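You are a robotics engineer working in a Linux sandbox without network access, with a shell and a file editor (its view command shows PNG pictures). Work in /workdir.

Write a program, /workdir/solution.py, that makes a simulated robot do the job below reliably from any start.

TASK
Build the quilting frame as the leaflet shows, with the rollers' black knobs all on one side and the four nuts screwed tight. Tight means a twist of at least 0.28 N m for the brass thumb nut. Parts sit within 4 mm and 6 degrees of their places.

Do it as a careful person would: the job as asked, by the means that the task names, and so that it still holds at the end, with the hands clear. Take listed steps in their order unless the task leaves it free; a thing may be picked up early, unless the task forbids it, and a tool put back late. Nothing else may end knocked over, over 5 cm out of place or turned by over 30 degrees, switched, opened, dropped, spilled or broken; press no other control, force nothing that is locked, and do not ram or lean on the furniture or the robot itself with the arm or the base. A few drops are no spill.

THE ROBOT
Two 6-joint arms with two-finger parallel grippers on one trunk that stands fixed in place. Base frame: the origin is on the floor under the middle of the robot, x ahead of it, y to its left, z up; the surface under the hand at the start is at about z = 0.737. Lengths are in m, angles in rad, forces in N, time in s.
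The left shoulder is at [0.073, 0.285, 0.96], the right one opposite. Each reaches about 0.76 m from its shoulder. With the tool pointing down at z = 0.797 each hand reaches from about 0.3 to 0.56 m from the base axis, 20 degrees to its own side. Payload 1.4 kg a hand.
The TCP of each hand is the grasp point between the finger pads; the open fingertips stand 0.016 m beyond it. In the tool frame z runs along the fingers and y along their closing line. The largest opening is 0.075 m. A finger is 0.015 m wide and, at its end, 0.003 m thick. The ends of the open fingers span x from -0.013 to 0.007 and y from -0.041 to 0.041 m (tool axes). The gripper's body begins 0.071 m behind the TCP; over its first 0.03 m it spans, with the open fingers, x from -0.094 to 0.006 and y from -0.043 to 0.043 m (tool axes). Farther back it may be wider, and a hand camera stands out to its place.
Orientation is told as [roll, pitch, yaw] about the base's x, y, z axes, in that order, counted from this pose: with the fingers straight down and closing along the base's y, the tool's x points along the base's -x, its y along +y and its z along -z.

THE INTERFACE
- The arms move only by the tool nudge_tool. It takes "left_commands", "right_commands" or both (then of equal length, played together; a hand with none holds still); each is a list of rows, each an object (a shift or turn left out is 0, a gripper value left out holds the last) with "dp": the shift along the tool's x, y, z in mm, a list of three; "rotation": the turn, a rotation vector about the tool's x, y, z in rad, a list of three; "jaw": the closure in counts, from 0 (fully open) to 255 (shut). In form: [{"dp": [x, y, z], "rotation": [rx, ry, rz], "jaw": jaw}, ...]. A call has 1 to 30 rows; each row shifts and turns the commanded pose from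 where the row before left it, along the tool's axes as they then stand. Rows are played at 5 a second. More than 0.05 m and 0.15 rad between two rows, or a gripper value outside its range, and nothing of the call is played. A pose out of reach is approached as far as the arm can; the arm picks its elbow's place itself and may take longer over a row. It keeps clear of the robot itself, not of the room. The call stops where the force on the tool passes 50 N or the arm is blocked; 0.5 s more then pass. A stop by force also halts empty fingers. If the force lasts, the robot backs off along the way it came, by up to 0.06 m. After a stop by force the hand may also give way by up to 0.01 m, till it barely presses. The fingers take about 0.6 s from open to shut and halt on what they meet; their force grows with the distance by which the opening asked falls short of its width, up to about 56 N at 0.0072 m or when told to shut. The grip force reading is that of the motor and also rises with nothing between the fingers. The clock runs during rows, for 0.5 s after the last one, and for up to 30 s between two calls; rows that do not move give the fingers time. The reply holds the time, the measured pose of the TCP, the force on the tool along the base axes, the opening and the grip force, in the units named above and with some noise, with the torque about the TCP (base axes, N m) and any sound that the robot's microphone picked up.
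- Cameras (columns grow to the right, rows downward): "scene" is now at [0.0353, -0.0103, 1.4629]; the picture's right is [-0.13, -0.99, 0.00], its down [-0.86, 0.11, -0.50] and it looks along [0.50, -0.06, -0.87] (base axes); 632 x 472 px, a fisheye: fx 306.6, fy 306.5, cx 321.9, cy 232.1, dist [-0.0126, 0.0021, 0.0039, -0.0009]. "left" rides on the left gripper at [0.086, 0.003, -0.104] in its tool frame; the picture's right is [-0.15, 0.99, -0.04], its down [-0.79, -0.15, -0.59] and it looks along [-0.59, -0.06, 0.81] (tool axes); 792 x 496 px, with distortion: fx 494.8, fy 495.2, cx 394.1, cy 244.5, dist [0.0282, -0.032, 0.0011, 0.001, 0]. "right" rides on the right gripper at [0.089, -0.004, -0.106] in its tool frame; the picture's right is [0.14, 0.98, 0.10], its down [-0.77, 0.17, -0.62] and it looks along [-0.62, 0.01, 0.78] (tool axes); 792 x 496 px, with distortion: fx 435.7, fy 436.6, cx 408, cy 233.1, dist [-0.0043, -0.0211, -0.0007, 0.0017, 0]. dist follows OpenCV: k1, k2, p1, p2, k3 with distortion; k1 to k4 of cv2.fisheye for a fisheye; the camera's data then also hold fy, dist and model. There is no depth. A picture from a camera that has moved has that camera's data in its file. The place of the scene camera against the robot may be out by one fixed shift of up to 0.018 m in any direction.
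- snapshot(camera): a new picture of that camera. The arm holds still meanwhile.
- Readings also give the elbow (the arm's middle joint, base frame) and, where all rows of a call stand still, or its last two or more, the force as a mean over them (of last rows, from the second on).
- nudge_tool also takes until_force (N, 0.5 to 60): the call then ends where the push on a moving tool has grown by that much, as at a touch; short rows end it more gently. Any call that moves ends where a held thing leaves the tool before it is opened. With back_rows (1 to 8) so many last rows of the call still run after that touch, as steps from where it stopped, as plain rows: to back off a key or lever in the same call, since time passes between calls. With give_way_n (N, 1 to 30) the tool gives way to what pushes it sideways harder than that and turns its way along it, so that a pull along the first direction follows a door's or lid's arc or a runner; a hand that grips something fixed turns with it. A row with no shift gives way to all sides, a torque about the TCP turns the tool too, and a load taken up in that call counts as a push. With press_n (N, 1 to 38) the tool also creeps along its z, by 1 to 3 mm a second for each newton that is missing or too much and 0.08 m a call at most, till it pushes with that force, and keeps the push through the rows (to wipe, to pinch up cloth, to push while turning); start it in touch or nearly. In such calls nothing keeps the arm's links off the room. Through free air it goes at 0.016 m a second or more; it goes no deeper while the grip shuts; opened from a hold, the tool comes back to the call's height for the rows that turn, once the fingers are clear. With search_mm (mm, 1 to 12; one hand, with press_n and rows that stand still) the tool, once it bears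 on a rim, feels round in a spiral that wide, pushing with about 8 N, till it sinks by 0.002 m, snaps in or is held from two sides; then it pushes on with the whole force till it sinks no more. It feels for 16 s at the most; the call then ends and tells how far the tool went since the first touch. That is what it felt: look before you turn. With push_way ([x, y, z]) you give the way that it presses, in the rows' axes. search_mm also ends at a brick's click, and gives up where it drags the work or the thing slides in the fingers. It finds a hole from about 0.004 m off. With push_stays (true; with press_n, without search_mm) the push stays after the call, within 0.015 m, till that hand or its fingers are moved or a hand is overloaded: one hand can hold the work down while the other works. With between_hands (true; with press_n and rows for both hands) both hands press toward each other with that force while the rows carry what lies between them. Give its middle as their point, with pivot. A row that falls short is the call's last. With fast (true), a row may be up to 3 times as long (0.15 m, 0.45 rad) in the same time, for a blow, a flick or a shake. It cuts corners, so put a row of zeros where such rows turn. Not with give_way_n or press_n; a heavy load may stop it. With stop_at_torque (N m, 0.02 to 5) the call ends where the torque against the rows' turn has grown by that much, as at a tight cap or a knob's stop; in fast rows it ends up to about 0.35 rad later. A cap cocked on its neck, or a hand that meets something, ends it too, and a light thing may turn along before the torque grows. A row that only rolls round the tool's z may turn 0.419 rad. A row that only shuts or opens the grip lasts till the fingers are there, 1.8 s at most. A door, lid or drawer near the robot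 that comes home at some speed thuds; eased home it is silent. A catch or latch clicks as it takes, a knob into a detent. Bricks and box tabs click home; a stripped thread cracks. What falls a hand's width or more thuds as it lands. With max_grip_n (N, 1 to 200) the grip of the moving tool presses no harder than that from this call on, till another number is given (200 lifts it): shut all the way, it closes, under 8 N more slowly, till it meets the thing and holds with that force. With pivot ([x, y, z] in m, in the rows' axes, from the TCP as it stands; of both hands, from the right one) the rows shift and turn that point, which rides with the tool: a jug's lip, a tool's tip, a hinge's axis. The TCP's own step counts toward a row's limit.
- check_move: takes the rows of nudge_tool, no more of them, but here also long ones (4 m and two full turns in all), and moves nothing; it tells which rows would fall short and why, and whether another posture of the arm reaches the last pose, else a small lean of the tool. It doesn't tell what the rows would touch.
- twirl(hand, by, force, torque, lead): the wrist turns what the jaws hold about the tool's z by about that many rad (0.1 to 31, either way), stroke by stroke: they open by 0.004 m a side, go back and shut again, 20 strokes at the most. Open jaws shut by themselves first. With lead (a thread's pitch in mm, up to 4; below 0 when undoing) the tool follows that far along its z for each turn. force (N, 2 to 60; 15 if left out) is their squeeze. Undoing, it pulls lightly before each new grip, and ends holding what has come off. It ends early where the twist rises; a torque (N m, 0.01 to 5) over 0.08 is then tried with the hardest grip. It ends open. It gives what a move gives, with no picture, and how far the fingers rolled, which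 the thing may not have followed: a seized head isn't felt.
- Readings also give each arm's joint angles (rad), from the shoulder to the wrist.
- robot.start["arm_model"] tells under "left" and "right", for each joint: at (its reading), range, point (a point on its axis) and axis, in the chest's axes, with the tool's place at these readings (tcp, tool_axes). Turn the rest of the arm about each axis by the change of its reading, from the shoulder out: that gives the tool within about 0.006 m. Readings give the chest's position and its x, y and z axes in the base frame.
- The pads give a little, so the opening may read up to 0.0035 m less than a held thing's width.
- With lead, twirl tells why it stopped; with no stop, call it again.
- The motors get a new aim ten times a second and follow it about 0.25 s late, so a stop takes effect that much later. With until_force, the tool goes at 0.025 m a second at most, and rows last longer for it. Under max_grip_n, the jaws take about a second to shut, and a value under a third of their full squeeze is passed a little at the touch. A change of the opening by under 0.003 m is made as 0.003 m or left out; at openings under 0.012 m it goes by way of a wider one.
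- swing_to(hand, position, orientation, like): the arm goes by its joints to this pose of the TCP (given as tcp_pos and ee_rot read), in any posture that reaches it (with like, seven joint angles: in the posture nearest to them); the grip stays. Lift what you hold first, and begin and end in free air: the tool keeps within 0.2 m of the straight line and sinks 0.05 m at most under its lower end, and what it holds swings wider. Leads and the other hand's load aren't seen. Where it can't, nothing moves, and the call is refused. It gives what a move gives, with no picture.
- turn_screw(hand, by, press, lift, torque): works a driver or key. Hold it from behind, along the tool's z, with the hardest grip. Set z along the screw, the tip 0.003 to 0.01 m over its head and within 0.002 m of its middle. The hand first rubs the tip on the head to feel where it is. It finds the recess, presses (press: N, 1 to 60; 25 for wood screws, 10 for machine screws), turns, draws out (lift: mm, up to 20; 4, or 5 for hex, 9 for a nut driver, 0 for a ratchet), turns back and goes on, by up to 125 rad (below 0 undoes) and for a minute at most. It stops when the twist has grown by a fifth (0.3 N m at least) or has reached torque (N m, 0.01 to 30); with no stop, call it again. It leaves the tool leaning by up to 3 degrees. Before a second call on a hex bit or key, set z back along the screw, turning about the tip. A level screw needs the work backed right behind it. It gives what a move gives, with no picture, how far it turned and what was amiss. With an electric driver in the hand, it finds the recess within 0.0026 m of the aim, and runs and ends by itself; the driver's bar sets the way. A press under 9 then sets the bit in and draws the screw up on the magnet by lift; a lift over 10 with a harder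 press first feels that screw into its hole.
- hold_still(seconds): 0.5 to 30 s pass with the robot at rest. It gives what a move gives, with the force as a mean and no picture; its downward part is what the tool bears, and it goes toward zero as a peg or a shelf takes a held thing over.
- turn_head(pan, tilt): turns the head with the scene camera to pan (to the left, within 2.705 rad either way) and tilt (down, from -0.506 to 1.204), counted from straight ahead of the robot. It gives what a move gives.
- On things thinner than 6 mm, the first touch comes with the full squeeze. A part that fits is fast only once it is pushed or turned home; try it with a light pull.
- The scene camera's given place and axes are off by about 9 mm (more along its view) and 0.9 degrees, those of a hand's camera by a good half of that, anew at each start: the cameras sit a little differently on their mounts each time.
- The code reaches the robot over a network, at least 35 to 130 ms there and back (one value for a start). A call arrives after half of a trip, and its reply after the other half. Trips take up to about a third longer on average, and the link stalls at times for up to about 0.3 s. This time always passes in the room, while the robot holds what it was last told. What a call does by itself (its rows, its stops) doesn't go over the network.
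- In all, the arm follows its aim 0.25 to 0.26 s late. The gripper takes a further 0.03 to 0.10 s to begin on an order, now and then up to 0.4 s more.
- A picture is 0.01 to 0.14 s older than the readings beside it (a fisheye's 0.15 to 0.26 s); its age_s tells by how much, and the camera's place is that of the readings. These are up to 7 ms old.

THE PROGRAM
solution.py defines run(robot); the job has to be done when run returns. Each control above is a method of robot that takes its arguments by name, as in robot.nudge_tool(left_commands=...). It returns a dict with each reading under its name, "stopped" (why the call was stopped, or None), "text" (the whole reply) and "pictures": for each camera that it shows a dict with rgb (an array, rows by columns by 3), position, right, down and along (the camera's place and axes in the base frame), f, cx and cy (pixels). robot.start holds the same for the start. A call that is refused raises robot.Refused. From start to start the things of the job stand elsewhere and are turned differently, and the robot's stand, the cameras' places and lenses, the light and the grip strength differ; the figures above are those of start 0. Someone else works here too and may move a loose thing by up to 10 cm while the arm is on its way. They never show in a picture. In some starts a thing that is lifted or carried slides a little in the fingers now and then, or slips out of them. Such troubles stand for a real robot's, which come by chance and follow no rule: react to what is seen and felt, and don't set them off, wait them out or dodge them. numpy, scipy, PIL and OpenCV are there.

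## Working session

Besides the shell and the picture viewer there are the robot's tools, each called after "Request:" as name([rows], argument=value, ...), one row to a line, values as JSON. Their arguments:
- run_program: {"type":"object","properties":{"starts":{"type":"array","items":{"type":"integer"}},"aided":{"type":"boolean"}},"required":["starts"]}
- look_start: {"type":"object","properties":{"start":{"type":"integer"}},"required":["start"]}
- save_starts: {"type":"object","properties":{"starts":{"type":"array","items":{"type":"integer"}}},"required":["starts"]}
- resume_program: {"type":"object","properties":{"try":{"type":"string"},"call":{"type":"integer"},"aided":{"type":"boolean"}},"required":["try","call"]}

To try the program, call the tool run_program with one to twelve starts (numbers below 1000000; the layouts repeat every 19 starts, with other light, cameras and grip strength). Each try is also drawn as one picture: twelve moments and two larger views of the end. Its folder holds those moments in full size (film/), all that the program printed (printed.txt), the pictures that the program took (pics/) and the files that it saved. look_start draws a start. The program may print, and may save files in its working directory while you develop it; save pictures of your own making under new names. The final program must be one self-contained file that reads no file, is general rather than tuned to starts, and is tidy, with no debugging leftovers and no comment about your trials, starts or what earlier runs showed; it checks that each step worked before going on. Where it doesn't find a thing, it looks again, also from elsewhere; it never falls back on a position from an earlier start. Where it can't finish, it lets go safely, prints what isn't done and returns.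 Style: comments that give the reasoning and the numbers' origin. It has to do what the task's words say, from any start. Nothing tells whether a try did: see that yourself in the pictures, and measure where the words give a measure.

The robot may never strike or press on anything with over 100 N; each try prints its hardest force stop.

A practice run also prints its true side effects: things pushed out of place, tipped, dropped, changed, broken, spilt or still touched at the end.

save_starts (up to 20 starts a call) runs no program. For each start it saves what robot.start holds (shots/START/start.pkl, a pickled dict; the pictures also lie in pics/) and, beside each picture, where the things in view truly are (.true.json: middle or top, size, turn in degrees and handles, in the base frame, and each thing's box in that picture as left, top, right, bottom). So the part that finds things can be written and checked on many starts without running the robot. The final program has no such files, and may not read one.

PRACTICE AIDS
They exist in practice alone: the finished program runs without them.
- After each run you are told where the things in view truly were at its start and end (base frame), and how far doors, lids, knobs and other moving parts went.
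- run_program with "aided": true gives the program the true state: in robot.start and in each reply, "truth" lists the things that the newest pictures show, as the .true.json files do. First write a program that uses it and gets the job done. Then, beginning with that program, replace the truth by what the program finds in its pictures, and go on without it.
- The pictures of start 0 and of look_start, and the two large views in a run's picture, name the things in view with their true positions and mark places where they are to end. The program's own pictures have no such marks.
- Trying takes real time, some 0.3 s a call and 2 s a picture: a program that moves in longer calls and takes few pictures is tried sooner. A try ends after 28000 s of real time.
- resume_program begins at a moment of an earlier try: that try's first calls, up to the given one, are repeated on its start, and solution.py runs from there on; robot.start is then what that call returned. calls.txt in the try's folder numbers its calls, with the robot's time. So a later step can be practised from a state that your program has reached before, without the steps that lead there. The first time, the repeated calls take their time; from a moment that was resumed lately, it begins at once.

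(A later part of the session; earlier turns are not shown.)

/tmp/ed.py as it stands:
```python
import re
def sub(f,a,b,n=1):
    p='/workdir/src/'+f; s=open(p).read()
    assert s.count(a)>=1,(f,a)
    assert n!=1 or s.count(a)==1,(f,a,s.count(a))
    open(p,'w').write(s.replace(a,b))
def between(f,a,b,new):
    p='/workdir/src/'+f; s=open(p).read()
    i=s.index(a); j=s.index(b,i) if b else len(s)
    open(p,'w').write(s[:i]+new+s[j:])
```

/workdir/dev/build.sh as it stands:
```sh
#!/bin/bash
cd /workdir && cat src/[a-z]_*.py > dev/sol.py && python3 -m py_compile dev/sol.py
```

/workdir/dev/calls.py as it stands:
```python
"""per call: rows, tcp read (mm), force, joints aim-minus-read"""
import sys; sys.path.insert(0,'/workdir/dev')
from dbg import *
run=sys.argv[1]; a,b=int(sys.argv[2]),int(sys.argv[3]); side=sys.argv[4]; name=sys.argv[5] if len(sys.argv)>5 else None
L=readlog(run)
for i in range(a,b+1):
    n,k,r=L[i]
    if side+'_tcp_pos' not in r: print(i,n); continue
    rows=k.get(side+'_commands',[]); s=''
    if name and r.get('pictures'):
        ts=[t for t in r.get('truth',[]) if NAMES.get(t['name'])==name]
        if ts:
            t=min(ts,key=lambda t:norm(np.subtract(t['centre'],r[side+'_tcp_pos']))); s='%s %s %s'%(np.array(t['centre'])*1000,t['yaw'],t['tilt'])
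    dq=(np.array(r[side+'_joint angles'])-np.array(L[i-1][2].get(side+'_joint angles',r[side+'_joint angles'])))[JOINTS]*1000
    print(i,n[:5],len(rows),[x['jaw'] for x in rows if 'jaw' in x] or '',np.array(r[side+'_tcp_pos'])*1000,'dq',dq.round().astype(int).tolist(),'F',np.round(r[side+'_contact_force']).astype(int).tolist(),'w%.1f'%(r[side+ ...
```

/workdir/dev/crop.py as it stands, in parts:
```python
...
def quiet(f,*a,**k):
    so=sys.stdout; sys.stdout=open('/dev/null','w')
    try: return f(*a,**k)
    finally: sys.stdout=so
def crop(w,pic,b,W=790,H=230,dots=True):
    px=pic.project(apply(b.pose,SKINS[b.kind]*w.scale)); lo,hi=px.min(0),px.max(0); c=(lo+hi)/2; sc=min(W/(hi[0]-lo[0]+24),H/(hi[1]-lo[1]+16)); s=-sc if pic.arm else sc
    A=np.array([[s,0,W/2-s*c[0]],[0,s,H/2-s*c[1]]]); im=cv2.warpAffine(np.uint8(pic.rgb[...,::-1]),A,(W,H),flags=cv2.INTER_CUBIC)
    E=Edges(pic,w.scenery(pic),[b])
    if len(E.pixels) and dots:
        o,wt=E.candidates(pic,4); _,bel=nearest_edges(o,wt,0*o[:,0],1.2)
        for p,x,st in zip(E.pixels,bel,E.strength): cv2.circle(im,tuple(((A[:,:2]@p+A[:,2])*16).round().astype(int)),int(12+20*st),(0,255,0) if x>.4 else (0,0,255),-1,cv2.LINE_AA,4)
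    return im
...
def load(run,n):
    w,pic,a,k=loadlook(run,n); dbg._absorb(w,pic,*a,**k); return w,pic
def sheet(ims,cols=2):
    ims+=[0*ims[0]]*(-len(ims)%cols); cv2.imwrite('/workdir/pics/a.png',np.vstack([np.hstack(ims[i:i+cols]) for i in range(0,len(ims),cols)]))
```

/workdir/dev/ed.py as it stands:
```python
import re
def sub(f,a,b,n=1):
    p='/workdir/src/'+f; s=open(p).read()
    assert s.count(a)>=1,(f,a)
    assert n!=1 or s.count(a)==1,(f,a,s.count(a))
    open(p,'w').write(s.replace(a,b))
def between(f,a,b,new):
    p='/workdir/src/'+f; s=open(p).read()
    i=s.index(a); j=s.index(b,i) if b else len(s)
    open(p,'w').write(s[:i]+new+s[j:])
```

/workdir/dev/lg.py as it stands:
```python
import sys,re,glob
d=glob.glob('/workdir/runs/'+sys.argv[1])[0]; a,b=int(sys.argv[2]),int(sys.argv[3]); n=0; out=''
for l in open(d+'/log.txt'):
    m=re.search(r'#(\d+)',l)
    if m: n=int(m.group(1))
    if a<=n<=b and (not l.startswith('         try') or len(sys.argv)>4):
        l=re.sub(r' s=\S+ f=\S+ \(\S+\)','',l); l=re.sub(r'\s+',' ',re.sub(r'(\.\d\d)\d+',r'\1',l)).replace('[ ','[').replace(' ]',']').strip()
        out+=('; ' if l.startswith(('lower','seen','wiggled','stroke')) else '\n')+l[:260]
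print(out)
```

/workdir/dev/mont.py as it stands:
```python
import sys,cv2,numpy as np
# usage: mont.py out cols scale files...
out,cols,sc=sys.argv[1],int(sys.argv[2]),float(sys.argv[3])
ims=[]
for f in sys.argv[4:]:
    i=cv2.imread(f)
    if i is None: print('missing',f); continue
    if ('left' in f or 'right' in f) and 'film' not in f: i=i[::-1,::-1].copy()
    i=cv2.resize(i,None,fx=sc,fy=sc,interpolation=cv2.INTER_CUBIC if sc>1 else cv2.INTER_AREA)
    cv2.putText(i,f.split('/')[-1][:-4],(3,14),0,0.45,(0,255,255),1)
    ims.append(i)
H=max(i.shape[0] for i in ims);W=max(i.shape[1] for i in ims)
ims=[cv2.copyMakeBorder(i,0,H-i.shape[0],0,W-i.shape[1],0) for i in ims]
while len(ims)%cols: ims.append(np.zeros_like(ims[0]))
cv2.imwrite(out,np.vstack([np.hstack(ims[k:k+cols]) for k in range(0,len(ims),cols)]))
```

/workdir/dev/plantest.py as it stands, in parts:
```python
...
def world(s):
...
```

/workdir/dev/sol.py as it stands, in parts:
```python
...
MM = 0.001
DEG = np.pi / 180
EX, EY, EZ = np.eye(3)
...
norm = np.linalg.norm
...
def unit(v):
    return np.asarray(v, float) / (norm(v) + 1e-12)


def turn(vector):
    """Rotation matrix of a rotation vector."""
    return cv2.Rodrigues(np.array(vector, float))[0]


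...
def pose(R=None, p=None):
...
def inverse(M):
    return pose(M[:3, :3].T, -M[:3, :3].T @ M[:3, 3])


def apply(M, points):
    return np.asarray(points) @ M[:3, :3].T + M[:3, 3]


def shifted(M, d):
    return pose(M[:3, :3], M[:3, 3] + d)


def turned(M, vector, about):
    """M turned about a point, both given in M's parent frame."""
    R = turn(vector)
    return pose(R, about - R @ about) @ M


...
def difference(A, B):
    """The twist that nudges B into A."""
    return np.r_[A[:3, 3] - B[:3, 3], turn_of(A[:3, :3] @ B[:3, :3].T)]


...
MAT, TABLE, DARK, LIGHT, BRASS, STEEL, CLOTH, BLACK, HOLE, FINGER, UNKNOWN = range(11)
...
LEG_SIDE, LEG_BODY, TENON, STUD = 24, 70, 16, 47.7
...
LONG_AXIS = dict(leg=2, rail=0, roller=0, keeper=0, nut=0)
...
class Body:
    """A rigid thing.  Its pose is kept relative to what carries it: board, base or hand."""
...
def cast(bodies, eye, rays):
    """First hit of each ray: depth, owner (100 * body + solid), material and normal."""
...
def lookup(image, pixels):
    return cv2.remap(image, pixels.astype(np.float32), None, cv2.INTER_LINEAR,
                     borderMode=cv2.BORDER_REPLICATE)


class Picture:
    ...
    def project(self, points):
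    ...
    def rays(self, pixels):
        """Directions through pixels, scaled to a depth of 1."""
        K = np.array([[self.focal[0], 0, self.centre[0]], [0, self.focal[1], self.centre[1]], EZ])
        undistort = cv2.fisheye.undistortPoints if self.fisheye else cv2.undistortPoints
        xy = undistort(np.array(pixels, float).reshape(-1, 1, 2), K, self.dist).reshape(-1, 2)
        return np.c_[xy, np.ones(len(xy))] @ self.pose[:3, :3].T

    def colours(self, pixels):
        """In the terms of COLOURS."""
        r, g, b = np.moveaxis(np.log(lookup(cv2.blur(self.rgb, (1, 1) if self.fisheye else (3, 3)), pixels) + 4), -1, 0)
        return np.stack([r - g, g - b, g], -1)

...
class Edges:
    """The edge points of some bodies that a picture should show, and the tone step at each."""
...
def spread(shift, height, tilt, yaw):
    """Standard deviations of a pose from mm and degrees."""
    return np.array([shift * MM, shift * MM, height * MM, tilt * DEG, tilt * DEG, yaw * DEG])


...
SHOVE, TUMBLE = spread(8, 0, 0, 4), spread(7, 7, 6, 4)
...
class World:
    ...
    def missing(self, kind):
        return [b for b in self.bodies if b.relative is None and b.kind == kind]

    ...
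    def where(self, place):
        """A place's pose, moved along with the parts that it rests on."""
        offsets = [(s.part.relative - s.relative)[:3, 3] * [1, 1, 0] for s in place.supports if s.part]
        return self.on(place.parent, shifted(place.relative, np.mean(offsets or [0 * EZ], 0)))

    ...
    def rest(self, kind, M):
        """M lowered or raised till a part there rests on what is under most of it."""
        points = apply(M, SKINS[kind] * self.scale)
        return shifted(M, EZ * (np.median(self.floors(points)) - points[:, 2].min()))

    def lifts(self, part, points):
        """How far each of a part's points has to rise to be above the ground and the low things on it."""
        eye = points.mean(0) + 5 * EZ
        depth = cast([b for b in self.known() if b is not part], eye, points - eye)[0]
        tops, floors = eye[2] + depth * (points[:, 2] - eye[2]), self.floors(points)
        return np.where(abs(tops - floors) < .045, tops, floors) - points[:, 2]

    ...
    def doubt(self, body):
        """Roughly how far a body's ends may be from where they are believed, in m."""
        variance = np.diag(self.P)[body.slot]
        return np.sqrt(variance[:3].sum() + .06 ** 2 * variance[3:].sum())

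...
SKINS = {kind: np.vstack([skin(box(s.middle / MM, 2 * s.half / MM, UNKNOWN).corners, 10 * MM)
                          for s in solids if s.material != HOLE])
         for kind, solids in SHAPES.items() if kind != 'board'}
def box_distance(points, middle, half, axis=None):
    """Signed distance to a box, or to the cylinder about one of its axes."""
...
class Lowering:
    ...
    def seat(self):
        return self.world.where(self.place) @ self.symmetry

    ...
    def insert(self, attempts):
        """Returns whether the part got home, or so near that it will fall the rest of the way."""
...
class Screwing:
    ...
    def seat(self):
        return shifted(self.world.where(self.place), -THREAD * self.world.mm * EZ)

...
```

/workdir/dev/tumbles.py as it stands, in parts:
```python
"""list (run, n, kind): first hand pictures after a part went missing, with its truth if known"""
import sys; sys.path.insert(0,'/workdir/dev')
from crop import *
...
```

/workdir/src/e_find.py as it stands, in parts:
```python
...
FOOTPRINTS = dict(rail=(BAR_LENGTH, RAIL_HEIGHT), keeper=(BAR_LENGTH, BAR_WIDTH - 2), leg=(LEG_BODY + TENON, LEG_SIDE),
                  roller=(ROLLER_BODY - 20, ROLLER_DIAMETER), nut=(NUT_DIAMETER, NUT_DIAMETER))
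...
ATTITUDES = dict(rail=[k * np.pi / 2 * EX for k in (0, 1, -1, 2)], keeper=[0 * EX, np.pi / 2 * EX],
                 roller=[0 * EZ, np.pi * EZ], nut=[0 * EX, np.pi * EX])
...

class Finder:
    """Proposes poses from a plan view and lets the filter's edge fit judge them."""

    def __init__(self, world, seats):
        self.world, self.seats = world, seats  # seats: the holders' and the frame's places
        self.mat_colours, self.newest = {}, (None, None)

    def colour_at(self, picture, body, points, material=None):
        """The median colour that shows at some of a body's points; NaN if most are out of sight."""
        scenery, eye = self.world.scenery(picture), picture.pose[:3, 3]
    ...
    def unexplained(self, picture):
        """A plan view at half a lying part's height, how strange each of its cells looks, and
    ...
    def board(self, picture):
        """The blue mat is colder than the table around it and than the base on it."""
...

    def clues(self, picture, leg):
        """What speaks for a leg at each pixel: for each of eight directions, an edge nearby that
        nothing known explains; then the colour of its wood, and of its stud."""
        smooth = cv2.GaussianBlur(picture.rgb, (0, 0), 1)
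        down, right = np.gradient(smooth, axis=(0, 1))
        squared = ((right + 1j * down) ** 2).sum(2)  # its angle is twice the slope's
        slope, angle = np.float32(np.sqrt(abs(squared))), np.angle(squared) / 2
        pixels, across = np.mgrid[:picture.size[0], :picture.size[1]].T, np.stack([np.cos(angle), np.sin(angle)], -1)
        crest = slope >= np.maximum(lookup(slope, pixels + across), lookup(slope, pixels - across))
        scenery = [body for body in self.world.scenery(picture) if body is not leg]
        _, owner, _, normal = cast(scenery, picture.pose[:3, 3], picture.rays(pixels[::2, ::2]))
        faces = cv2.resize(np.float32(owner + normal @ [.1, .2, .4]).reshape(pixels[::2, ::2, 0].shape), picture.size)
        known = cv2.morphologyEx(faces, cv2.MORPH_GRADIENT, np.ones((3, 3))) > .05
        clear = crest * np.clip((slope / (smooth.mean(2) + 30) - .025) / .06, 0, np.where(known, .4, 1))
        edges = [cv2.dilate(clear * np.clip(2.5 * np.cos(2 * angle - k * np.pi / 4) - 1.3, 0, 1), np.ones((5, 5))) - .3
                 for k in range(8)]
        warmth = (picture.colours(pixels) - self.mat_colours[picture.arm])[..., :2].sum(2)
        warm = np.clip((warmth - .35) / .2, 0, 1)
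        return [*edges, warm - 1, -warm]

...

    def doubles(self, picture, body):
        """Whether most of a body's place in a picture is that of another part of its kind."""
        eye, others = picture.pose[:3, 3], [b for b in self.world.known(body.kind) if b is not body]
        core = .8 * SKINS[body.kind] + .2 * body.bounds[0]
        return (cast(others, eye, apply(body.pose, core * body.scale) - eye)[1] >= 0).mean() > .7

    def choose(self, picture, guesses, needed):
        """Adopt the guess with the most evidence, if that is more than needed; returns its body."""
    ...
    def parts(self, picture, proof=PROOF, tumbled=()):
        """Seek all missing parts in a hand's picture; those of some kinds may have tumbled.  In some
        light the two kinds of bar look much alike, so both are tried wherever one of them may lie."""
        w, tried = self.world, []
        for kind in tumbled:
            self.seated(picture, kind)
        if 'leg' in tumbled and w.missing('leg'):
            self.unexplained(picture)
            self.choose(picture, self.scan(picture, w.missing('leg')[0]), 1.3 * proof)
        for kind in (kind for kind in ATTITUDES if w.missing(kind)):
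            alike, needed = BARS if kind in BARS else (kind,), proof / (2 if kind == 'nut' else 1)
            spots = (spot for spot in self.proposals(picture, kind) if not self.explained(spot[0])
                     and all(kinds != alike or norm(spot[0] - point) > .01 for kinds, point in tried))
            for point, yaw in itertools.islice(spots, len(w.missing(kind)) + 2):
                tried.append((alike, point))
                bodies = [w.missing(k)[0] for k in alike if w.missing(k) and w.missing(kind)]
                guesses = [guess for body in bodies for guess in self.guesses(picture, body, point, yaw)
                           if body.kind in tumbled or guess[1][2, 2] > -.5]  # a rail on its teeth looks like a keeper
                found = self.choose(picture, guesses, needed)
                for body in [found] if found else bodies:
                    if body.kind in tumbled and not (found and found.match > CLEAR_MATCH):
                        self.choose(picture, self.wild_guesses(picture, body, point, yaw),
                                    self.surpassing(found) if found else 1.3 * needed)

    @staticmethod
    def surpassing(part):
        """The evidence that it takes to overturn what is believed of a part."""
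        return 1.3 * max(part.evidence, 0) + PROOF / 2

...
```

View /workdir/pics/a.png

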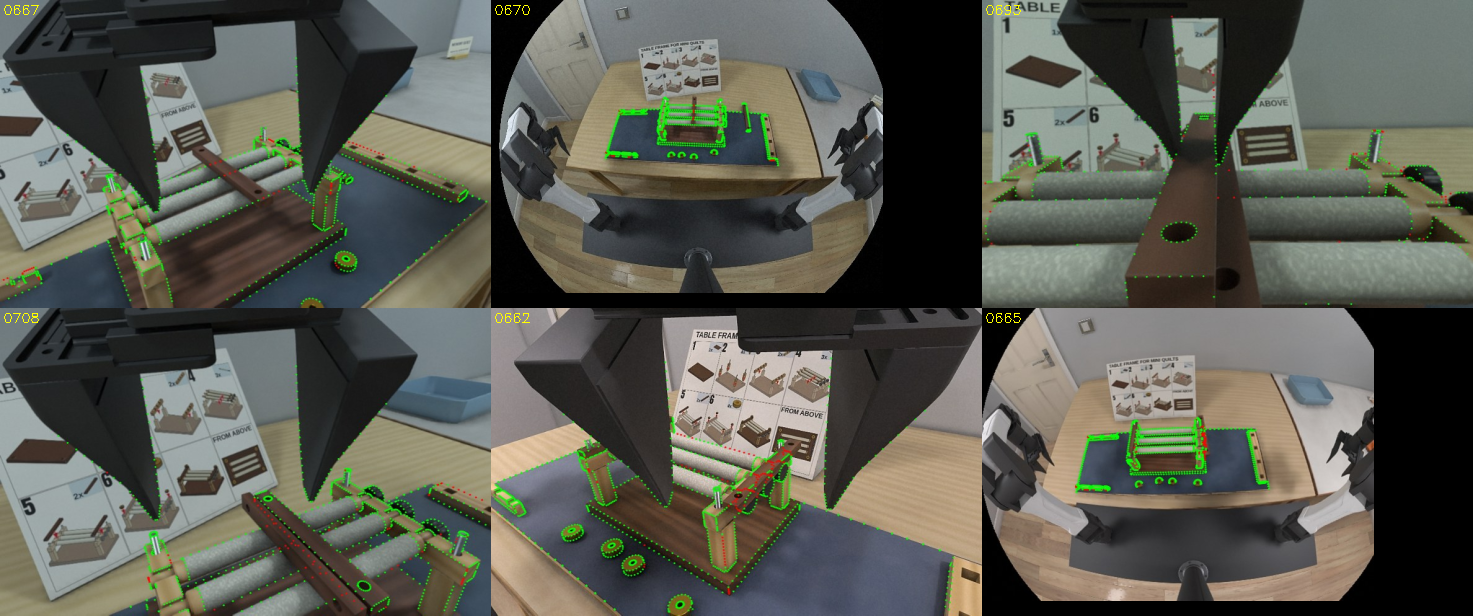

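```bash
cd /workdir && python3 dev/lg.py 035_start239 280 467 | cut -c1-175 | head -70
```

```text
! dropped rail #282 from 151 opening 0.0
Trying again, as TEST drop.
look #287 scene cam 0.3mm 0.03deg bas1:0.65/96 leg3:0.50/54 leg4:0.32/37 leg5:0.65/31
look #290 left cam 1.7mm 0.12deg leg4:0.52/60
look #293 scene cam 0.3mm 0.02deg bas1:0.63/96 leg3:0.50/53 leg4:0.34/39
look #295 left cam 0.4mm 0.06deg leg3:0.52/67 leg4:0.52/60
look #297 left cam 1.4mm 0.30deg
TAKE rail 4 right True 45.00 0.02
look #302 right cam 3.7mm 0.65deg leg2:0.77/28[0.3 0.1 0.][-0. 0. -2.6]
look #304 right cam 0.6mm 0.13deg
look #310 right cam 0.9mm 0.02deg bas1:0.65/41 rai6:0.75/52 ERR[-1.3 -0.1 0.8] tilt 0/0.2
Trying again, as a rail cannot be put down with this grip.
look #311 scene cam 0.4mm 0.02deg bas1:0.50/76 leg3:0.49/54 leg4:0.31/40
look #314 right cam 2.6mm 0.35deg leg3:0.58/30 rai6:0.69/31 ERR[-0.9 -0.5 0.6] tilt 1/0.4; lower 9.6 9.0; lower 0.0 0.9; lower -3.0 0.2
look #321 right cam 1.4mm 0.15deg leg4:0.46/26
look #326 left cam 0.9mm 0.15deg leg4:0.53/61
look #329 scene cam 0.1mm 0.01deg bas1:0.60/97 leg3:0.50/54 leg4:0.30/41
look #331 left cam 0.2mm 0.10deg leg3:0.54/65 leg4:0.51/60
look #333 left cam 0.9mm 0.22deg
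TAKE rail 4 left True 22.50 0.02
look #339 left cam 0.1mm 0.05deg boa0:0.03/22 bas1:0.05/29 leg2:0.11/30 leg3:0.00/7 leg5:0.08/15 rai6:0.06/87 kee11:0.19/30 kee12:0.19/55 nut13:0.01/12 nut14:0.11/38 nut15:0.0
Trying again, as a rail is no longer where it was.
look #343 scene cam 0.3mm 0.02deg bas1:0.78/95[-10. -38.8 0.][0. -0. -4.5] leg3:0.61/53 leg4:0.21/41 leg5:0.62/35
look #346 right cam 1.2mm 0.17deg leg4:0.26/66
look #351 left cam 1.1mm 0.27deg leg4:0.09/31 rai7:0.62/85[-8. -3.2 17.9][1.1 -4.9 0.5]
TAKE rail 4 right True 45.00 0.02
look #357 right cam 2.1mm 0.09deg leg4:0.54/21
look #359 right cam 0.5mm 0.08deg leg4:0.44/21
look #366 right cam 0.9mm 0.06deg rai6:0.85/24 ERR[0.3 -0.3 1.4] tilt 1/0.8
look #369 right cam 1.6mm 0.38deg leg3:0.24/26 leg4:0.22/7 rai6:0.78/22 rai7:0.33/25 ERR[-2.8 -0.5 1.6] tilt 1/0.6
look #371 right cam 1.4mm 0.17deg leg4:0.64/6 rai6:0.80/21 rai7:0.51/42 ERR[-3. 0.3 0.5] tilt 1/0.4
dip 49.8; wiggled 47.1
look #374 right cam 2.7mm 0.40deg rai6:0.81/21 rai7:0.18/42 ERR[0.8 1.2 0.5] tilt 1/0.6; seen 47.6
look #377 left cam 1.2mm 0.23deg leg4:0.51/15 rai6:0.81/28 rai7:0.37/33
look #378 right cam 3.3mm 0.27deg leg3:0.60/12 rai6:0.82/23 rai7:0.52/41 ERR[-3.7 -0.3 0.4] tilt 0/0.1
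look #382 left cam 0.6mm 0.05deg leg4:0.55/14 rai6:0.76/29[-1.5 0.4 0.5][-0.2 -0.4 -0.2] rai7:0.38/32
look #383 right cam 0.3mm 0.14deg rai6:0.80/28 rai7:0.56/41 ERR[-2.3 -0.6 0.5] tilt 1/0.9
look #386 left cam 0.4mm 0.01deg leg4:0.46/17 rai6:0.78/29 rai7:0.42/32
look #387 right cam 0.6mm 0.22deg leg3:0.57/13 rai6:0.80/28 rai7:0.51/42 ERR[-1.6 0.3 0.9] tilt 1/0.5
dip 48.0; wiggled 46.0
look #390 left cam 1.1mm 0.07deg leg4:0.47/15 rai6:0.77/28[-1.2 0. -0.4][-0. -0.4 0.] rai7:0.34/27
look #391 right cam 2.6mm 0.87deg leg3:0.64/20 rai6:0.79/28 rai7:0.52/41 ERR[-1.2 -1.2 0.6] tilt 0/1.5; seen 49.5
look #393 left cam 0.5mm 0.09deg leg4:0.47/17 rai6:0.81/28 rai7:0.48/31
look #394 right cam 2.0mm 0.54deg rai6:0.78/28 rai7:0.52/42 ERR[-1.3 0.2 0.3] tilt 1/0.7
look #400 left cam 0.9mm 0.05deg leg4:0.48/16 rai6:0.82/28 rai7:0.40/30
look #401 right cam 0.7mm 0.17deg leg3:0.59/19 rai6:0.80/29 rai7:0.52/42 ERR[-1.6 0.4 0.6] tilt 1/0.8
look #404 left cam 0.5mm 0.06deg leg4:0.49/16 rai6:0.81/28 rai7:0.44/33
look #405 right cam 1.3mm 0.08deg leg3:0.59/22 leg4:0.65/6 rai6:0.72/29 rai7:0.53/42 ERR[-1.1 0.2 1.3] tilt 0/0.5
dip 48.9; wiggled 46.7
look #413 left cam 0.4mm 0.04deg leg4:0.65/15 rai6:0.83/30[-1. -0. -0.2][0. -0.2 0.1] rai7:0.30/25
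look #414 right cam 1.1mm 0.48deg leg3:0.53/23 rai6:0.78/29 rai7:0.15/42 ERR[0.6 0.4 0.4] tilt 1/1.7; seen 49.3
look #416 left cam 1.1mm 0.06deg leg4:0.47/16 rai6:0.83/28 rai7:0.40/30
look #417 right cam 1.3mm 0.60deg rai6:0.80/26 rai7:0.51/42 ERR[-1.8 0.3 0.3] tilt 1/1.0
look #420 left cam 0.2mm 0.03deg leg4:0.49/15 rai6:0.78/28 rai7:0.42/33
look #421 right cam 1.1mm 0.11deg rai6:0.79/26 rai7:0.53/42 ERR[-2.6 -0.3 0.1] tilt 0/0.4
look #425 left cam 0.7mm 0.03deg leg4:0.48/16 rai6:0.81/28[-1. 0.1 0.2][-0. -0.4 -0.] rai7:0.45/33
look #426 right cam 1.4mm 0.20deg rai6:0.69/26 rai7:0.53/41 ERR[-0.9 -0.2 0.6] tilt 1/0.6
dip 49.0; wiggled 46.6
look #433 left cam 0.4mm 0.04deg rai6:0.80/31 rai7:0.29/24
look #434 right cam 1.6mm 0.18deg rai6:0.79/31 rai7:0.19/43 ERR[-0.4 1. 1.9] tilt 1/1.6; seen 49.6
look #436 left cam 0.8mm 0.04deg leg4:0.49/16 rai6:0.84/31 rai7:0.42/30
look #437 right cam 1.0mm 0.12deg rai6:0.77/28 rai7:0.54/41 ERR[-2. -0.1 0.6] tilt 0/0.6
look #440 left cam 0.4mm 0.03deg leg4:0.50/16 rai6:0.84/28 rai7:0.43/30
look #441 right cam 0.1mm 0.16deg rai6:0.79/30 rai7:0.55/42 ERR[-1.8 0.2 1.5] tilt 0/0.5
dip 49.5; wiggled 35.7; lower 26.7 25.2; lower 16.2 21.0; lower 12.0 19.9
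look #447 left cam 1.5mm 0.12deg rai6:0.75/26[-1.3 -0.1 -0.8][0.1 -1. 0.2]
look #448 right cam 1.5mm 0.28deg rai6:0.80/16 rai7:0.18/38 ERR[0.3 2.4 2.7] tilt 2/2.3; seen 24.8; wiggled 17.3; lower 8.3 14.0
look #451 left cam 0.2mm 0.06deg rai6:0.78/38[-3.8 -0.1 -2.7][0.2 -4.5 0.2]
look #452 right cam 1.3mm 0.09deg rai6:0.82/37 rai7:0.14/41 ERR[0.3 3.4 2.4] tilt 5/4.9; seen 25.5; wiggled 17.2; lower 8.2 16.0
```

```bash
cd /workdir && python3 dev/lg.py 035_start239 225 280 | cut -c1-150 | tail -12; python3 dev/mont.py pics/a.png 3 0.62 runs/035_start239/dbg/{0290,0314,0326,0333,0339,0351}.jpg; python3 dev/calls.py 035_start239 333 339 left | cut -c1-200
```

```text
look #248 left cam 0.1mm 0.01deg leg2:0.86/20
look #249 right cam 0.5mm 0.11deg leg2:0.67/69 leg3:0.56/13 leg4:0.30/12 ERR[0.1 -0.5 0.6] tilt 1/0.6
dip 13.8; wiggled 6.8; lower -2.2 -0.9; lower -3.0 -1.0
look #255 left cam 0.0mm 0.01deg leg2:0.88/12
look #256 right cam 1.1mm 0.09deg leg2:0.72/58 leg4:0.64/6 ERR[-0.2 -0.5 0.7] tilt 0/0.3; seen 0.6
look #260 right cam 1.8mm 0.07deg nut13:0.57/51
sits [-0.2 -0.3 0.2 -7.2 -1. -11.3] 0.78
! ok leg
TAKE rail 4 left True 22.50 0.02
look #269 left cam 2.4mm 0.18deg
look #271 left cam 0.4mm 0.04deg
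look #278 left cam 1.4mm 0.33deg rai7:0.72/103 ERR[0.8 -0.2 0.] tilt 1/1.4
333 snapshot
334 nudge 11  [250.8 490.3 989.6] dq [0, 0, 0, 0, 0, 0] F [-4, -7, -6] w74.5  
335 swing 0  [251.6 490.7 989. ] dq [1, -2, 0, -5, -1, -2] F [-1, 0, 0] w74.5  
336 nudge 1 [119] [251.7 490.8 989. ] dq [-1, 0, 2, 0, 0, 0] F [1, 1, 2] w39.8  
337 nudge 30  [500.6 153.6 865.1] dq [1082, 833, -847, 68, -316, -1297] F [-17, 5, -2] w39.8  
338 nudge 11  [495.6  26.  837.1] dq [232, 166, -218, -21, -42, -325] F [-11, 10, 4] w39.8  
339 snapshot
```

View /workdir/pics/a.png

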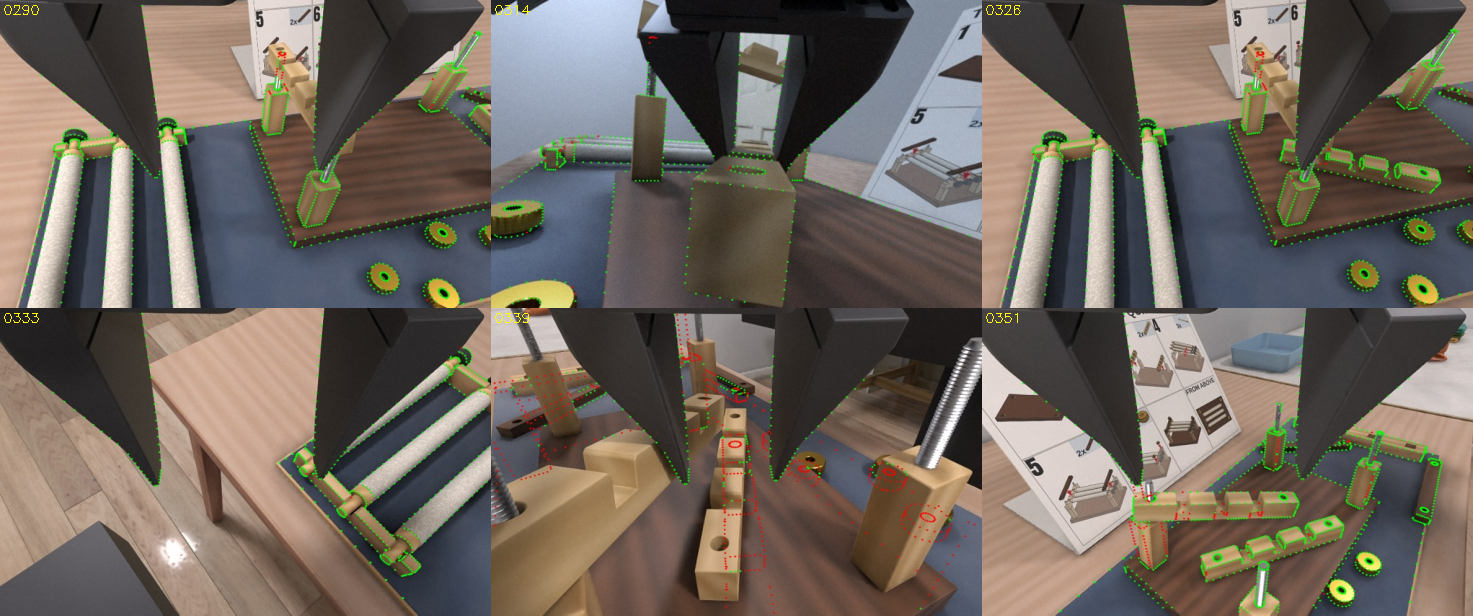

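```bash
cd /workdir && cat > /tmp/e4.py <<'EOF'
import sys; sys.path.insert(0,'/workdir/dev')
from ed import *
f='e_find.py'
sub(f,'''class Finder:
''','''def tumbles(kind):
    """Turns that a fallen part may have, each with its middle's rough height over the board.  A leg
    may lie, lean or stand anyhow; the others may lie on top of the frame or lean against it."""
    tilts = (np.arange(-104, 105, 13) if kind == 'leg' else np.arange(-36, 37, 12)) * DEG
    yaws = np.arange(0, np.pi, 13 / FOOTPRINTS[kind][0])
    for face, tilt, yaw in itertools.product(ATTITUDES.get(kind, [0 * EX]), tilts, yaws):
        height = 25 + 50 * max(0, np.cos(tilt)) if kind == 'leg' else 125 - 90 * abs(np.sin(tilt))
        yield turn(yaw * EZ) @ turn(tilt * EY) @ turn(face), height * MM


class Finder:
''')
between(f,"    def clues(self","    def doubles(",'''    def clues(self, picture, part):
        """What speaks for a part at each pixel: for each of eight directions, an edge nearby that
        nothing known explains; then a warm colour, as of wood, and a cold one."""
        smooth = cv2.GaussianBlur(picture.rgb, (0, 0), 1)
        down, right = np.gradient(smooth, axis=(0, 1))
        squared = ((right + 1j * down) ** 2).sum(2)  # its angle is twice the slope's
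        slope, angle = np.float32(np.sqrt(abs(squared))), np.angle(squared) / 2
        pixels, across = np.mgrid[:picture.size[0], :picture.size[1]].T, np.stack([np.cos(angle), np.sin(angle)], -1)
        crest = slope >= np.maximum(lookup(slope, pixels + across), lookup(slope, pixels - across))
        scenery = [body for body in self.world.scenery(picture) if body is not part]
        _, owner, material, normal = cast(scenery, picture.pose[:3, 3], picture.rays(pixels[::2, ::2]))
        faces, shown = (cv2.resize(np.float32(values).reshape(pixels[::2, ::2, 0].shape), picture.size)
                        for values in (owner + normal @ [.1, .2, .4], (material < FINGER) | (owner == 0)))
        known = cv2.morphologyEx(faces, cv2.MORPH_GRADIENT, np.ones((3, 3))) > .05
        clear = crest * np.clip((slope / (smooth.mean(2) + 30) - .025) / .06, 0, np.where(known, .4, 1))
        edges = [cv2.dilate(clear * np.clip(2.5 * np.cos(2 * angle - k * np.pi / 4) - 1.3, 0, 1), np.ones((5, 5))) - .3
                 for k in range(8)]
        warmth = (picture.colours(pixels) - self.mat_colours[picture.arm])[..., :2].sum(2)
        warm = np.clip((warmth - .35) / .2, 0, 1)
        return np.float32([*edges, warm - 1, -warm]) * shown

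    def scan(self, picture, part):
        """Guesses for a part that the plan view misses, pale on pale or high up: slide its outline
        in every attitude over the picture, tile by tile, and keep the poses that fit best."""
        if picture.fisheye or picture.arm not in self.mat_colours:
            return []
        w, eye, half, found = self.world, picture.pose[:3, 3], 66, []
        maps = np.pad(self.clues(picture, part), [(0, 0), (half, half), (half, half)], constant_values=-.3)
        windows = np.lib.stride_tricks.sliding_window_view(maps, (2 * half,) * 2, (1, 2))[..., ::3, ::3]
        model, (middle, ends) = Body(part.kind), np.array(part.bounds) * w.scale
        model.scale, axis = w.scale, np.eye(3)[LONG_AXIS[part.kind]]
        spine = middle + np.outer(np.arange(-ends @ axis, ends @ axis, 4 * MM), axis)
        cold = (spine[:, 2] > LEG_BODY * w.mm) | (part.kind == 'roller')  # a stud, or cloth
        ground, margin = (w.board, .15) if part.kind == 'leg' else (w.base, .08)
        tiles = np.mgrid[half:picture.size[0]:2 * half, half:picture.size[1]:2 * half].reshape(2, -1).T
        for (tile, ray), (R, height) in itertools.product(zip(tiles, picture.rays(tiles)), tumbles(part.kind)):
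            point = eye + ray * (w.board.pose[2, 3] + height - eye[2]) / min(ray[2], -.1)
            beside = box_distance(apply(inverse(ground.pose), [point]) * [1, 1, 0], *ground.bounds)[0]
            if norm(point - eye) < .52 and beside < margin:
                model.pose = pose(R, point) @ pose(p=-middle)
                edges = Edges(picture, [model], [model])
                layers = np.r_[np.round(np.arctan2(*edges.normals.T[::-1]) * 8 / np.pi) % 8, 8 + cold].astype(int)
                pixels = np.vstack([edges.pixels, picture.project(apply(model.pose, spine))])
                columns, rows = np.clip(pixels.round().astype(int), 0, picture.size).T
                score = windows[layers, rows, columns].sum(0) / np.sqrt(len(rows))
                shift = 3 * np.array(np.unravel_index(score.argmax(), score.shape)[::-1]) - half
                swing = np.cross(unit(ray), unit(picture.rays([tile + shift])[0]))
                found.append((-score.max(), turned(model.pose, swing, eye)))
        poses = []
        for _, M in sorted(found, key=by_cost):
            if len(poses) < 12 and all(norm(difference(M, N) * [1, 1, 1, .04, .04, .04]) > .018 for N in poses):
                poses.append(M)
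        if part.kind == 'leg':
            return [(part, self.sunk(part, M, eye), 1.3 * TUMBLE) for M in poses]
        return [(part, M, spread(9, 15, 8, 5)) for M in poses]

    def sunk(self, leg, M, eye):
        """M moved down along the line of sight till the core of a leg there comes to rest."""
        w = self.world
        ray, core = apply(M, leg.bounds[0] * w.scale) - eye, apply(M, SKINS['leg'] * [.3, .3, 1] * w.scale)
        for shift in np.outer(np.arange(.05, -.05, -.003), ray / ray[2]):
            if w.lifts(leg, core + shift).max() > -.009 * norm(M[:2, 2]):
                break
        return shifted(M, shift)

''')
sub(f,"""        if 'leg' in tumbled and w.missing('leg'):
            self.unexplained(picture)
            self.choose(picture, self.scan(picture, w.missing('leg')[0]), 1.3 * proof)
""","")
sub(f,"""                                    self.surpassing(found) if found else 1.3 * needed)
""","""                                    self.surpassing(found) if found else 1.3 * needed)
        for kind in tumbled:
            if w.missing(kind) and (kind == 'leg' or any(seat.part for seat in self.seats)):
                self.unexplained(picture)
                self.choose(picture, self.scan(picture, w.missing(kind)[0]), proof * (.65 if kind == 'nut' else 1.3))
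""")
EOF
python3 /tmp/e4.py; dev/build.sh; cat dev/tumbles.py
```

```text
"""list (run, n, kind): first hand pictures after a part went missing, with its truth if known"""
import sys; sys.path.insert(0,'/workdir/dev')
from crop import *
import re
cases=[]
for d in sorted(glob.glob('/workdir/runs/'+sys.argv[1]+'/log.txt')):
    run=d.split('/')[-2]; L=None; want=0; kind=None
    for l in open(d):
        if l.startswith('TAKE'): kind=l.split()[1]; want=0
        if l.startswith('SCREW'): kind=None
        if kind in KIT and l.startswith('Trying') and ('TEST' in l or 'held thing' in l or 'no longer' in l): want=1+('no longer' not in l)
        m=re.match(r'  look #(\d+) (left|right)',l)
        if m and want:
            n=int(m.group(1)); want-=1
            try: w,pic=load(run,n)
            except Exception as e: continue
            if not w.missing(kind): want=0; continue
            L=L or readlog(run); T=[t for t in L[n][2].get('truth') or [] if t['name'] in NAMES]; truth=None
            if T:
                cs=lambda b:apply(b.pose,np.array(OFF.get(b.kind,[0,0,0]))*w.mm)
                ds=[(t,min([cs(b)-t['centre'] for b in w.known(NAMES[t['name']])]+[np.ones(3)],key=norm)) for t in T if NAMES[t['name']] not in('board',)]
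                near=[x for t,x in ds if norm(x)<.03]
                if not near: continue
                off=np.median(near,0)
                truth=[(t['centre']+off,t['tilt']) for t,x in ds if NAMES[t['name']]==kind and norm(x-off)>.012]
                if not truth: continue
            cases.append((run,n,kind,truth)); print(run[-3:],n,kind,truth and [((c*1000).round().tolist(),t) for c,t in truth],end='; ')
pickle.dump(cases,open(sys.argv[2],'wb'))
```

```bash
cd /workdir && grep -c "def sunk" src/e_find.py dev/sol.py; cat > dev/scan4.py <<'EOF'
import sys; sys.path.insert(0,'/workdir/dev')
from crop import *
from multiprocessing import Pool
def one(a):
    run,n,kind=a.split(':'); n=int(n)
    w,pic=load('035_start'+run,n); F=w.builder.finder; F.unexplained(pic); t=time.time()
    if not w.missing(kind): return a+' none missing',None
    b=w.missing(kind)[0]; G=F.scan(pic,b); t1=time.time()-t; f=quiet(F.choose,pic,G,4)
    if not f: return '%s NONE %d %.0fs'%(a,len(G),t1),None
    im=crop(w,pic,b,370,250); cv2.putText(im,a,(5,15),0,.5,(0,255,255),1)
    return '%s %s up %.2f m%.2f e%.0f d%.1f %.0f+%.0fs'%(a,(b.pose[:3,3]*1000).round(),b.pose[2,2],b.match,b.evidence,w.doubt(b)*1000,t1,time.time()-t-t1),im
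R=Pool(2).map(one,sys.argv[1:],1); print(*[r[0] for r in R],sep='\n'); ims=[r[1] for r in R if r[1] is not None]
if ims: sheet(ims,4)
EOF
timeout 500 python3 dev/scan4.py 242:667:keeper 244:662:keeper 244:667:keeper 244:669:keeper 244:674:keeper 239:290:rail 239:295:rail 239:326:rail 239:331:rail
```

```text
src/e_find.py:1
dev/sol.py:1
242:667:keeper [528.  20. 879.] up 1.00 m0.84 e28 d6.0 9+3s
244:662:keeper [437. -53. 885.] up 1.00 m0.83 e26 d5.2 6+3s
244:667:keeper [423. -52. 882.] up 0.98 m0.60 e8 d5.5 8+3s
244:669:keeper [446. -47. 878.] up 1.00 m0.84 e29 d4.7 8+3s
244:674:keeper [517. 147. 837.] up 0.81 m0.89 e7 d15.2 7+3s
239:290:rail [525. 111. 881.] up 0.99 m0.79 e50 d2.5 52+5s
239:295:rail [523. 112. 882.] up 0.99 m0.81 e68 d2.0 43+4s
239:326:rail [525. 111. 880.] up 0.99 m0.80 e49 d2.8 48+4s
239:331:rail [523. 112. 882.] up 0.99 m0.82 e66 d2.1 39+5s
```

```bash
cd /workdir && timeout 570 python3 dev/scan3.py | tr ';' '\n' | awk '/BAD|FALSE|MISS/{print; next} /none/{n++; next} {k++} END{print "ok",k-2,"none",n}'
```

```text
 217:149 BAD 32 m0.71 e12 d6.4
 218:358 BAD 24 m0.56 e7 d7.9
 218:378 MISS
 221:54 MISS
 223:169 BAD 9 m0.82 e19 d6.6
 226:48 BAD 14 m0.78 e14 d7.4
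 226:52 FALSE 909 m0.54 e9 d5.4
 226:184 FALSE 913 m0.52 e4 d7.4
 227:131 FALSE 897 m0.67 e7 d9.5
ok 34 none 9
```

```bash
cd /workdir && python3 dev/lg.py 035_start228 134 176 | cut -c1-150 | tail -14;  python3 dev/lg.py 035_start228 676 695 | cut -c1-150; python3 dev/calls.py 035_start228 686 696 right | cut -c1-130; python3 dev/lg.py 035_start240 385 432 | cut -c1-150
```

```text
look #150 right cam 0.9mm 0.14deg
look #156 right cam 0.5mm 0.05deg leg2:0.80/66 ERR[0. 0.9 -0.4] tilt 0/0.1
look #159 right cam 1.2mm 0.34deg leg2:0.81/65[-1.1 0.2 4.2][-0. -1.5 0.2] ERR[0. 0.6 -0.4] tilt 2/1.1
look #161 right cam 0.2mm 0.07deg leg2:0.79/63 ERR[0.7 0.8 -0.5] tilt 1/0.1
look #163 right cam 0.6mm 0.07deg leg2:0.80/62 ERR[0.3 0. -0.4] tilt 1/0.1
dip 10.0; lower 1.0 -1.4; lower -3.0 -1.4
look #167 right cam 0.7mm 0.19deg leg2:0.76/51 ERR[0.5 0.9 -0.3] tilt 1/0.2; seen -0.1
look #171 right cam 0.9mm 0.16deg
sits [0.2 -0.2 0.3 0.5 -0.4 2.1] 0.80
! ok leg
TAKE leg 3 left False 38.39 0.00
Trying again, as the left arm does not reach [0.4 -0.2 0.8].
look #176 scene cam 0.4mm 0.02deg leg3:0.60/68 leg4:0.62/32 rai7:0.65/109 kee11:0.05/31
TAKE leg 3 left False 20.96 0.00

look #676 scene cam 0.0mm 0.01deg leg2:0.58/22 leg3:0.53/21 leg4:0.64/11 leg5:0.57/9
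look #679 right cam 1.6mm 0.50deg
look #681 right cam 0.8mm 0.33deg kee11:0.63/56[-13.2 -13.7 17.2][-0.2 2.1 2.]
TAKE keeper 10 right False 1.45 0.01
look #687 right cam 0.6mm 0.16deg leg4:0.06/30 rai6:0.07/27 rol8:0.06/27
Trying again, as the right hand does not get where it should.
686 nudge 11  [ 490.6 -111.8  867.7] dq [8, 333, -203, -126, -6, 5] F [-16, -8, 14] w38.8  
687 snapshot
688 nudge 12  [ 489.6 -112.9  865.3] dq [0, 0, 0, 0, 0, 0] F [-4, -3, 26] w38.6  
689 nudge 3  [ 489.6 -112.2  865.7] dq [0, 15, -28, 21, -3, 0] F [-11, -7, 21] w38.8  
690 nudge 3  [ 489.8 -112.   865.5] dq [0, 14, -26, 16, -2, 2] F [-11, -6, 22] w38.8  
691 nudge 3  [ 489.9 -111.8  865.3] dq [2, 18, -32, 23, 2, -2] F [-12, -7, 22] w38.8  
692 nudge 3  [ 490.  -111.8  865.2] dq [0, 17, -31, 21, -2, 2] F [-12, -7, 21] w38.8  
693 nudge 5  [ 495.1 -111.7  904.2] dq [-4, -87, 0, 7, 4, -2] F [12, 4, 2] w38.4  
694 nudge 30  [ 335.2 -529.6  977.2] dq [-1052, -522, 604, -26, 43, -377] F [0, -1, -4] w38.4  
695 nudge 12  [ 255.6 -505.3  986.8] dq [-103, -293, 356, -51, 2, -39] F [7, -7, 5] w38.4  
696 swing 0  [ 255.4 -505.3  986.4] dq [-2, 1, 0, 0, -2, -1] F [0, -1, 1] w38.4  

look #386 left cam 0.5mm 0.06deg rai6:0.75/65 rai7:0.08/48 ERR[-1. -0.1 0.2] tilt 0/0.1
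dip 42.2; wiggled 32.8; lower 23.8 20.7; lower 11.7 7.8; lower -1.2 1.3; lower -3.0 1.1
look #394 left cam 1.3mm 0.38deg rai6:0.77/41 rai7:0.12/44 ERR[-0.2 -0.2 0.1] tilt 0/0.1; seen 0.6
look #398 left cam 0.9mm 0.32deg rai7:0.11/47
sits [-0.7 -0.7 -0.2 1.7 0.6 -0.] 0.69
! ok rail
look #403 right cam 1.7mm 0.33deg rai7:0.04/46
Trying again, as there is no way to get a rail to its place.
look #406 scene cam 0.8mm 0.04deg boa0:0.57/227 leg2:0.53/22 leg5:0.56/9
look #408 right cam 0.3mm 0.05deg
look #411 scene cam 0.3mm 0.02deg boa0:0.58/227 leg2:0.60/22 leg5:0.58/9
look #414 left cam 1.4mm 0.31deg
TAKE rail 5 left True 52.50 0.01
look #419 left cam 0.8mm 0.27deg
look #422 left cam 0.2mm 0.10deg
look #428 left cam 0.9mm 0.14deg rai7:0.83/24 ERR[0. 0.4 0.8] tilt 1/0.8
#430 nudge_tool: None heard: thud
! dropped rail #432 from 89 opening 0.0
Trying again, as TEST drop.
```

```bash
cd /workdir && cat > dev/final.sh <<'EOF'
#!/bin/bash
cd /workdir && cat src/[a-z]_*.py | grep -vE "^ +print\('(   |TAKE|SCREW)" > dev/final.py && python3 -m py_compile dev/final.py && grep -n "print(" dev/final.py
EOF
chmod +x dev/final.sh; dev/final.sh; awk 'length>120' dev/final.py | wc -l; awk 'length>110' dev/final.py | wc -l; wc dev/final.py; python3 -m pyflakes dev/final.py 2>&1 | head; sed -n 1,94p src/a_geom.py; cat dev/stub.py
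```

```text
2687:                print(f'Trying again, as {trouble}.')
2695:            print(f'Going on with a rail not laid ready, as {trouble}.')
2727:        print(f'Giving up, as {trouble}.')
2732:        print(f'The hands may not be clear of the work, as {trouble}.')
2734:    print('Not done: ' + ', '.join(left) + '.' if left else 'The frame is built and its four nuts are tight.')
12
65
  2734  18859 145271 dev/final.py
python3.13: No module named pyflakes
"""Builds the table frame for mini quilts: legs, rails, rollers, keeper bars, thumb nuts.

The arms' readings are centimetres and degrees off, while the parts fit with about a millimetre
of play.  So every picture is matched against a model of the kit, and one Kalman filter keeps
the parts' poses together with the errors of the arms and cameras.  The last millimetre of each
fit is found by touch, and each step is checked in a picture before the next begins.
"""
import contextlib
import functools
import itertools
import operator

import cv2
import numpy as np
from scipy.ndimage import gaussian_filter1d
from scipy.spatial import ConvexHull
from scipy.spatial.transform import Rotation

# ------------------------------------------------------------------------------------------
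# Poses
# ------------------------------------------------------------------------------------------
MM = 0.001
DEG = np.pi / 180
EX, EY, EZ = np.eye(3)
DOWN = np.diag([-1.0, 1.0, -1.0])  # the tool's axes at roll = pitch = yaw = 0
norm = np.linalg.norm
by_cost = operator.itemgetter(0)   # options are tuples that begin with their cost


def unit(v):
    return np.asarray(v, float) / (norm(v) + 1e-12)


def turn(vector):
    """Rotation matrix of a rotation vector."""
    return cv2.Rodrigues(np.array(vector, float))[0]


def turn_of(R):
    """Rotation vector of a rotation matrix."""
    return Rotation.from_matrix(R[:3, :3]).as_rotvec()


def pose(R=None, p=None):
    M = np.eye(4)
    if R is not None:
        M[:3, :3] = R
    if p is not None:
        M[:3, 3] = p
    return M


def inverse(M):
    return pose(M[:3, :3].T, -M[:3, :3].T @ M[:3, 3])


def apply(M, points):
    return np.asarray(points) @ M[:3, :3].T + M[:3, 3]


def shifted(M, d):
    return pose(M[:3, :3], M[:3, 3] + d)


def turned(M, vector, about):
    """M turned about a point, both given in M's parent frame."""
    R = turn(vector)
    return pose(R, about - R @ about) @ M


def nudged(M, twist):
    """M shifted by twist[:3] and turned by twist[3:] about its own origin."""
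    return pose(turn(twist[3:]) @ M[:3, :3], M[:3, 3] + twist[:3])


def difference(A, B):
    """The twist that nudges B into A."""
    return np.r_[A[:3, 3] - B[:3, 3], turn_of(A[:3, :3] @ B[:3, :3].T)]


def flat(p, yaw=0.0):
    return pose(turn(EZ * yaw), p)


def yaw_of(M):
    return np.arctan2(M[1, 0], M[0, 0])


def tool_pose(p, yaw=0.0, tilt=0.0, lean=0.0):
    """Tool pose: tilt swings the fingers away from the camera's side, lean along the jaws."""
    return pose(turn(EZ * yaw) @ turn(-EY * tilt) @ turn(EX * lean) @ DOWN, p)


def lever(r, R=np.eye(3)):
import sys; sys.path.insert(0,'/workdir/dev')
from dbg import *
run=logged(sol.run)
```

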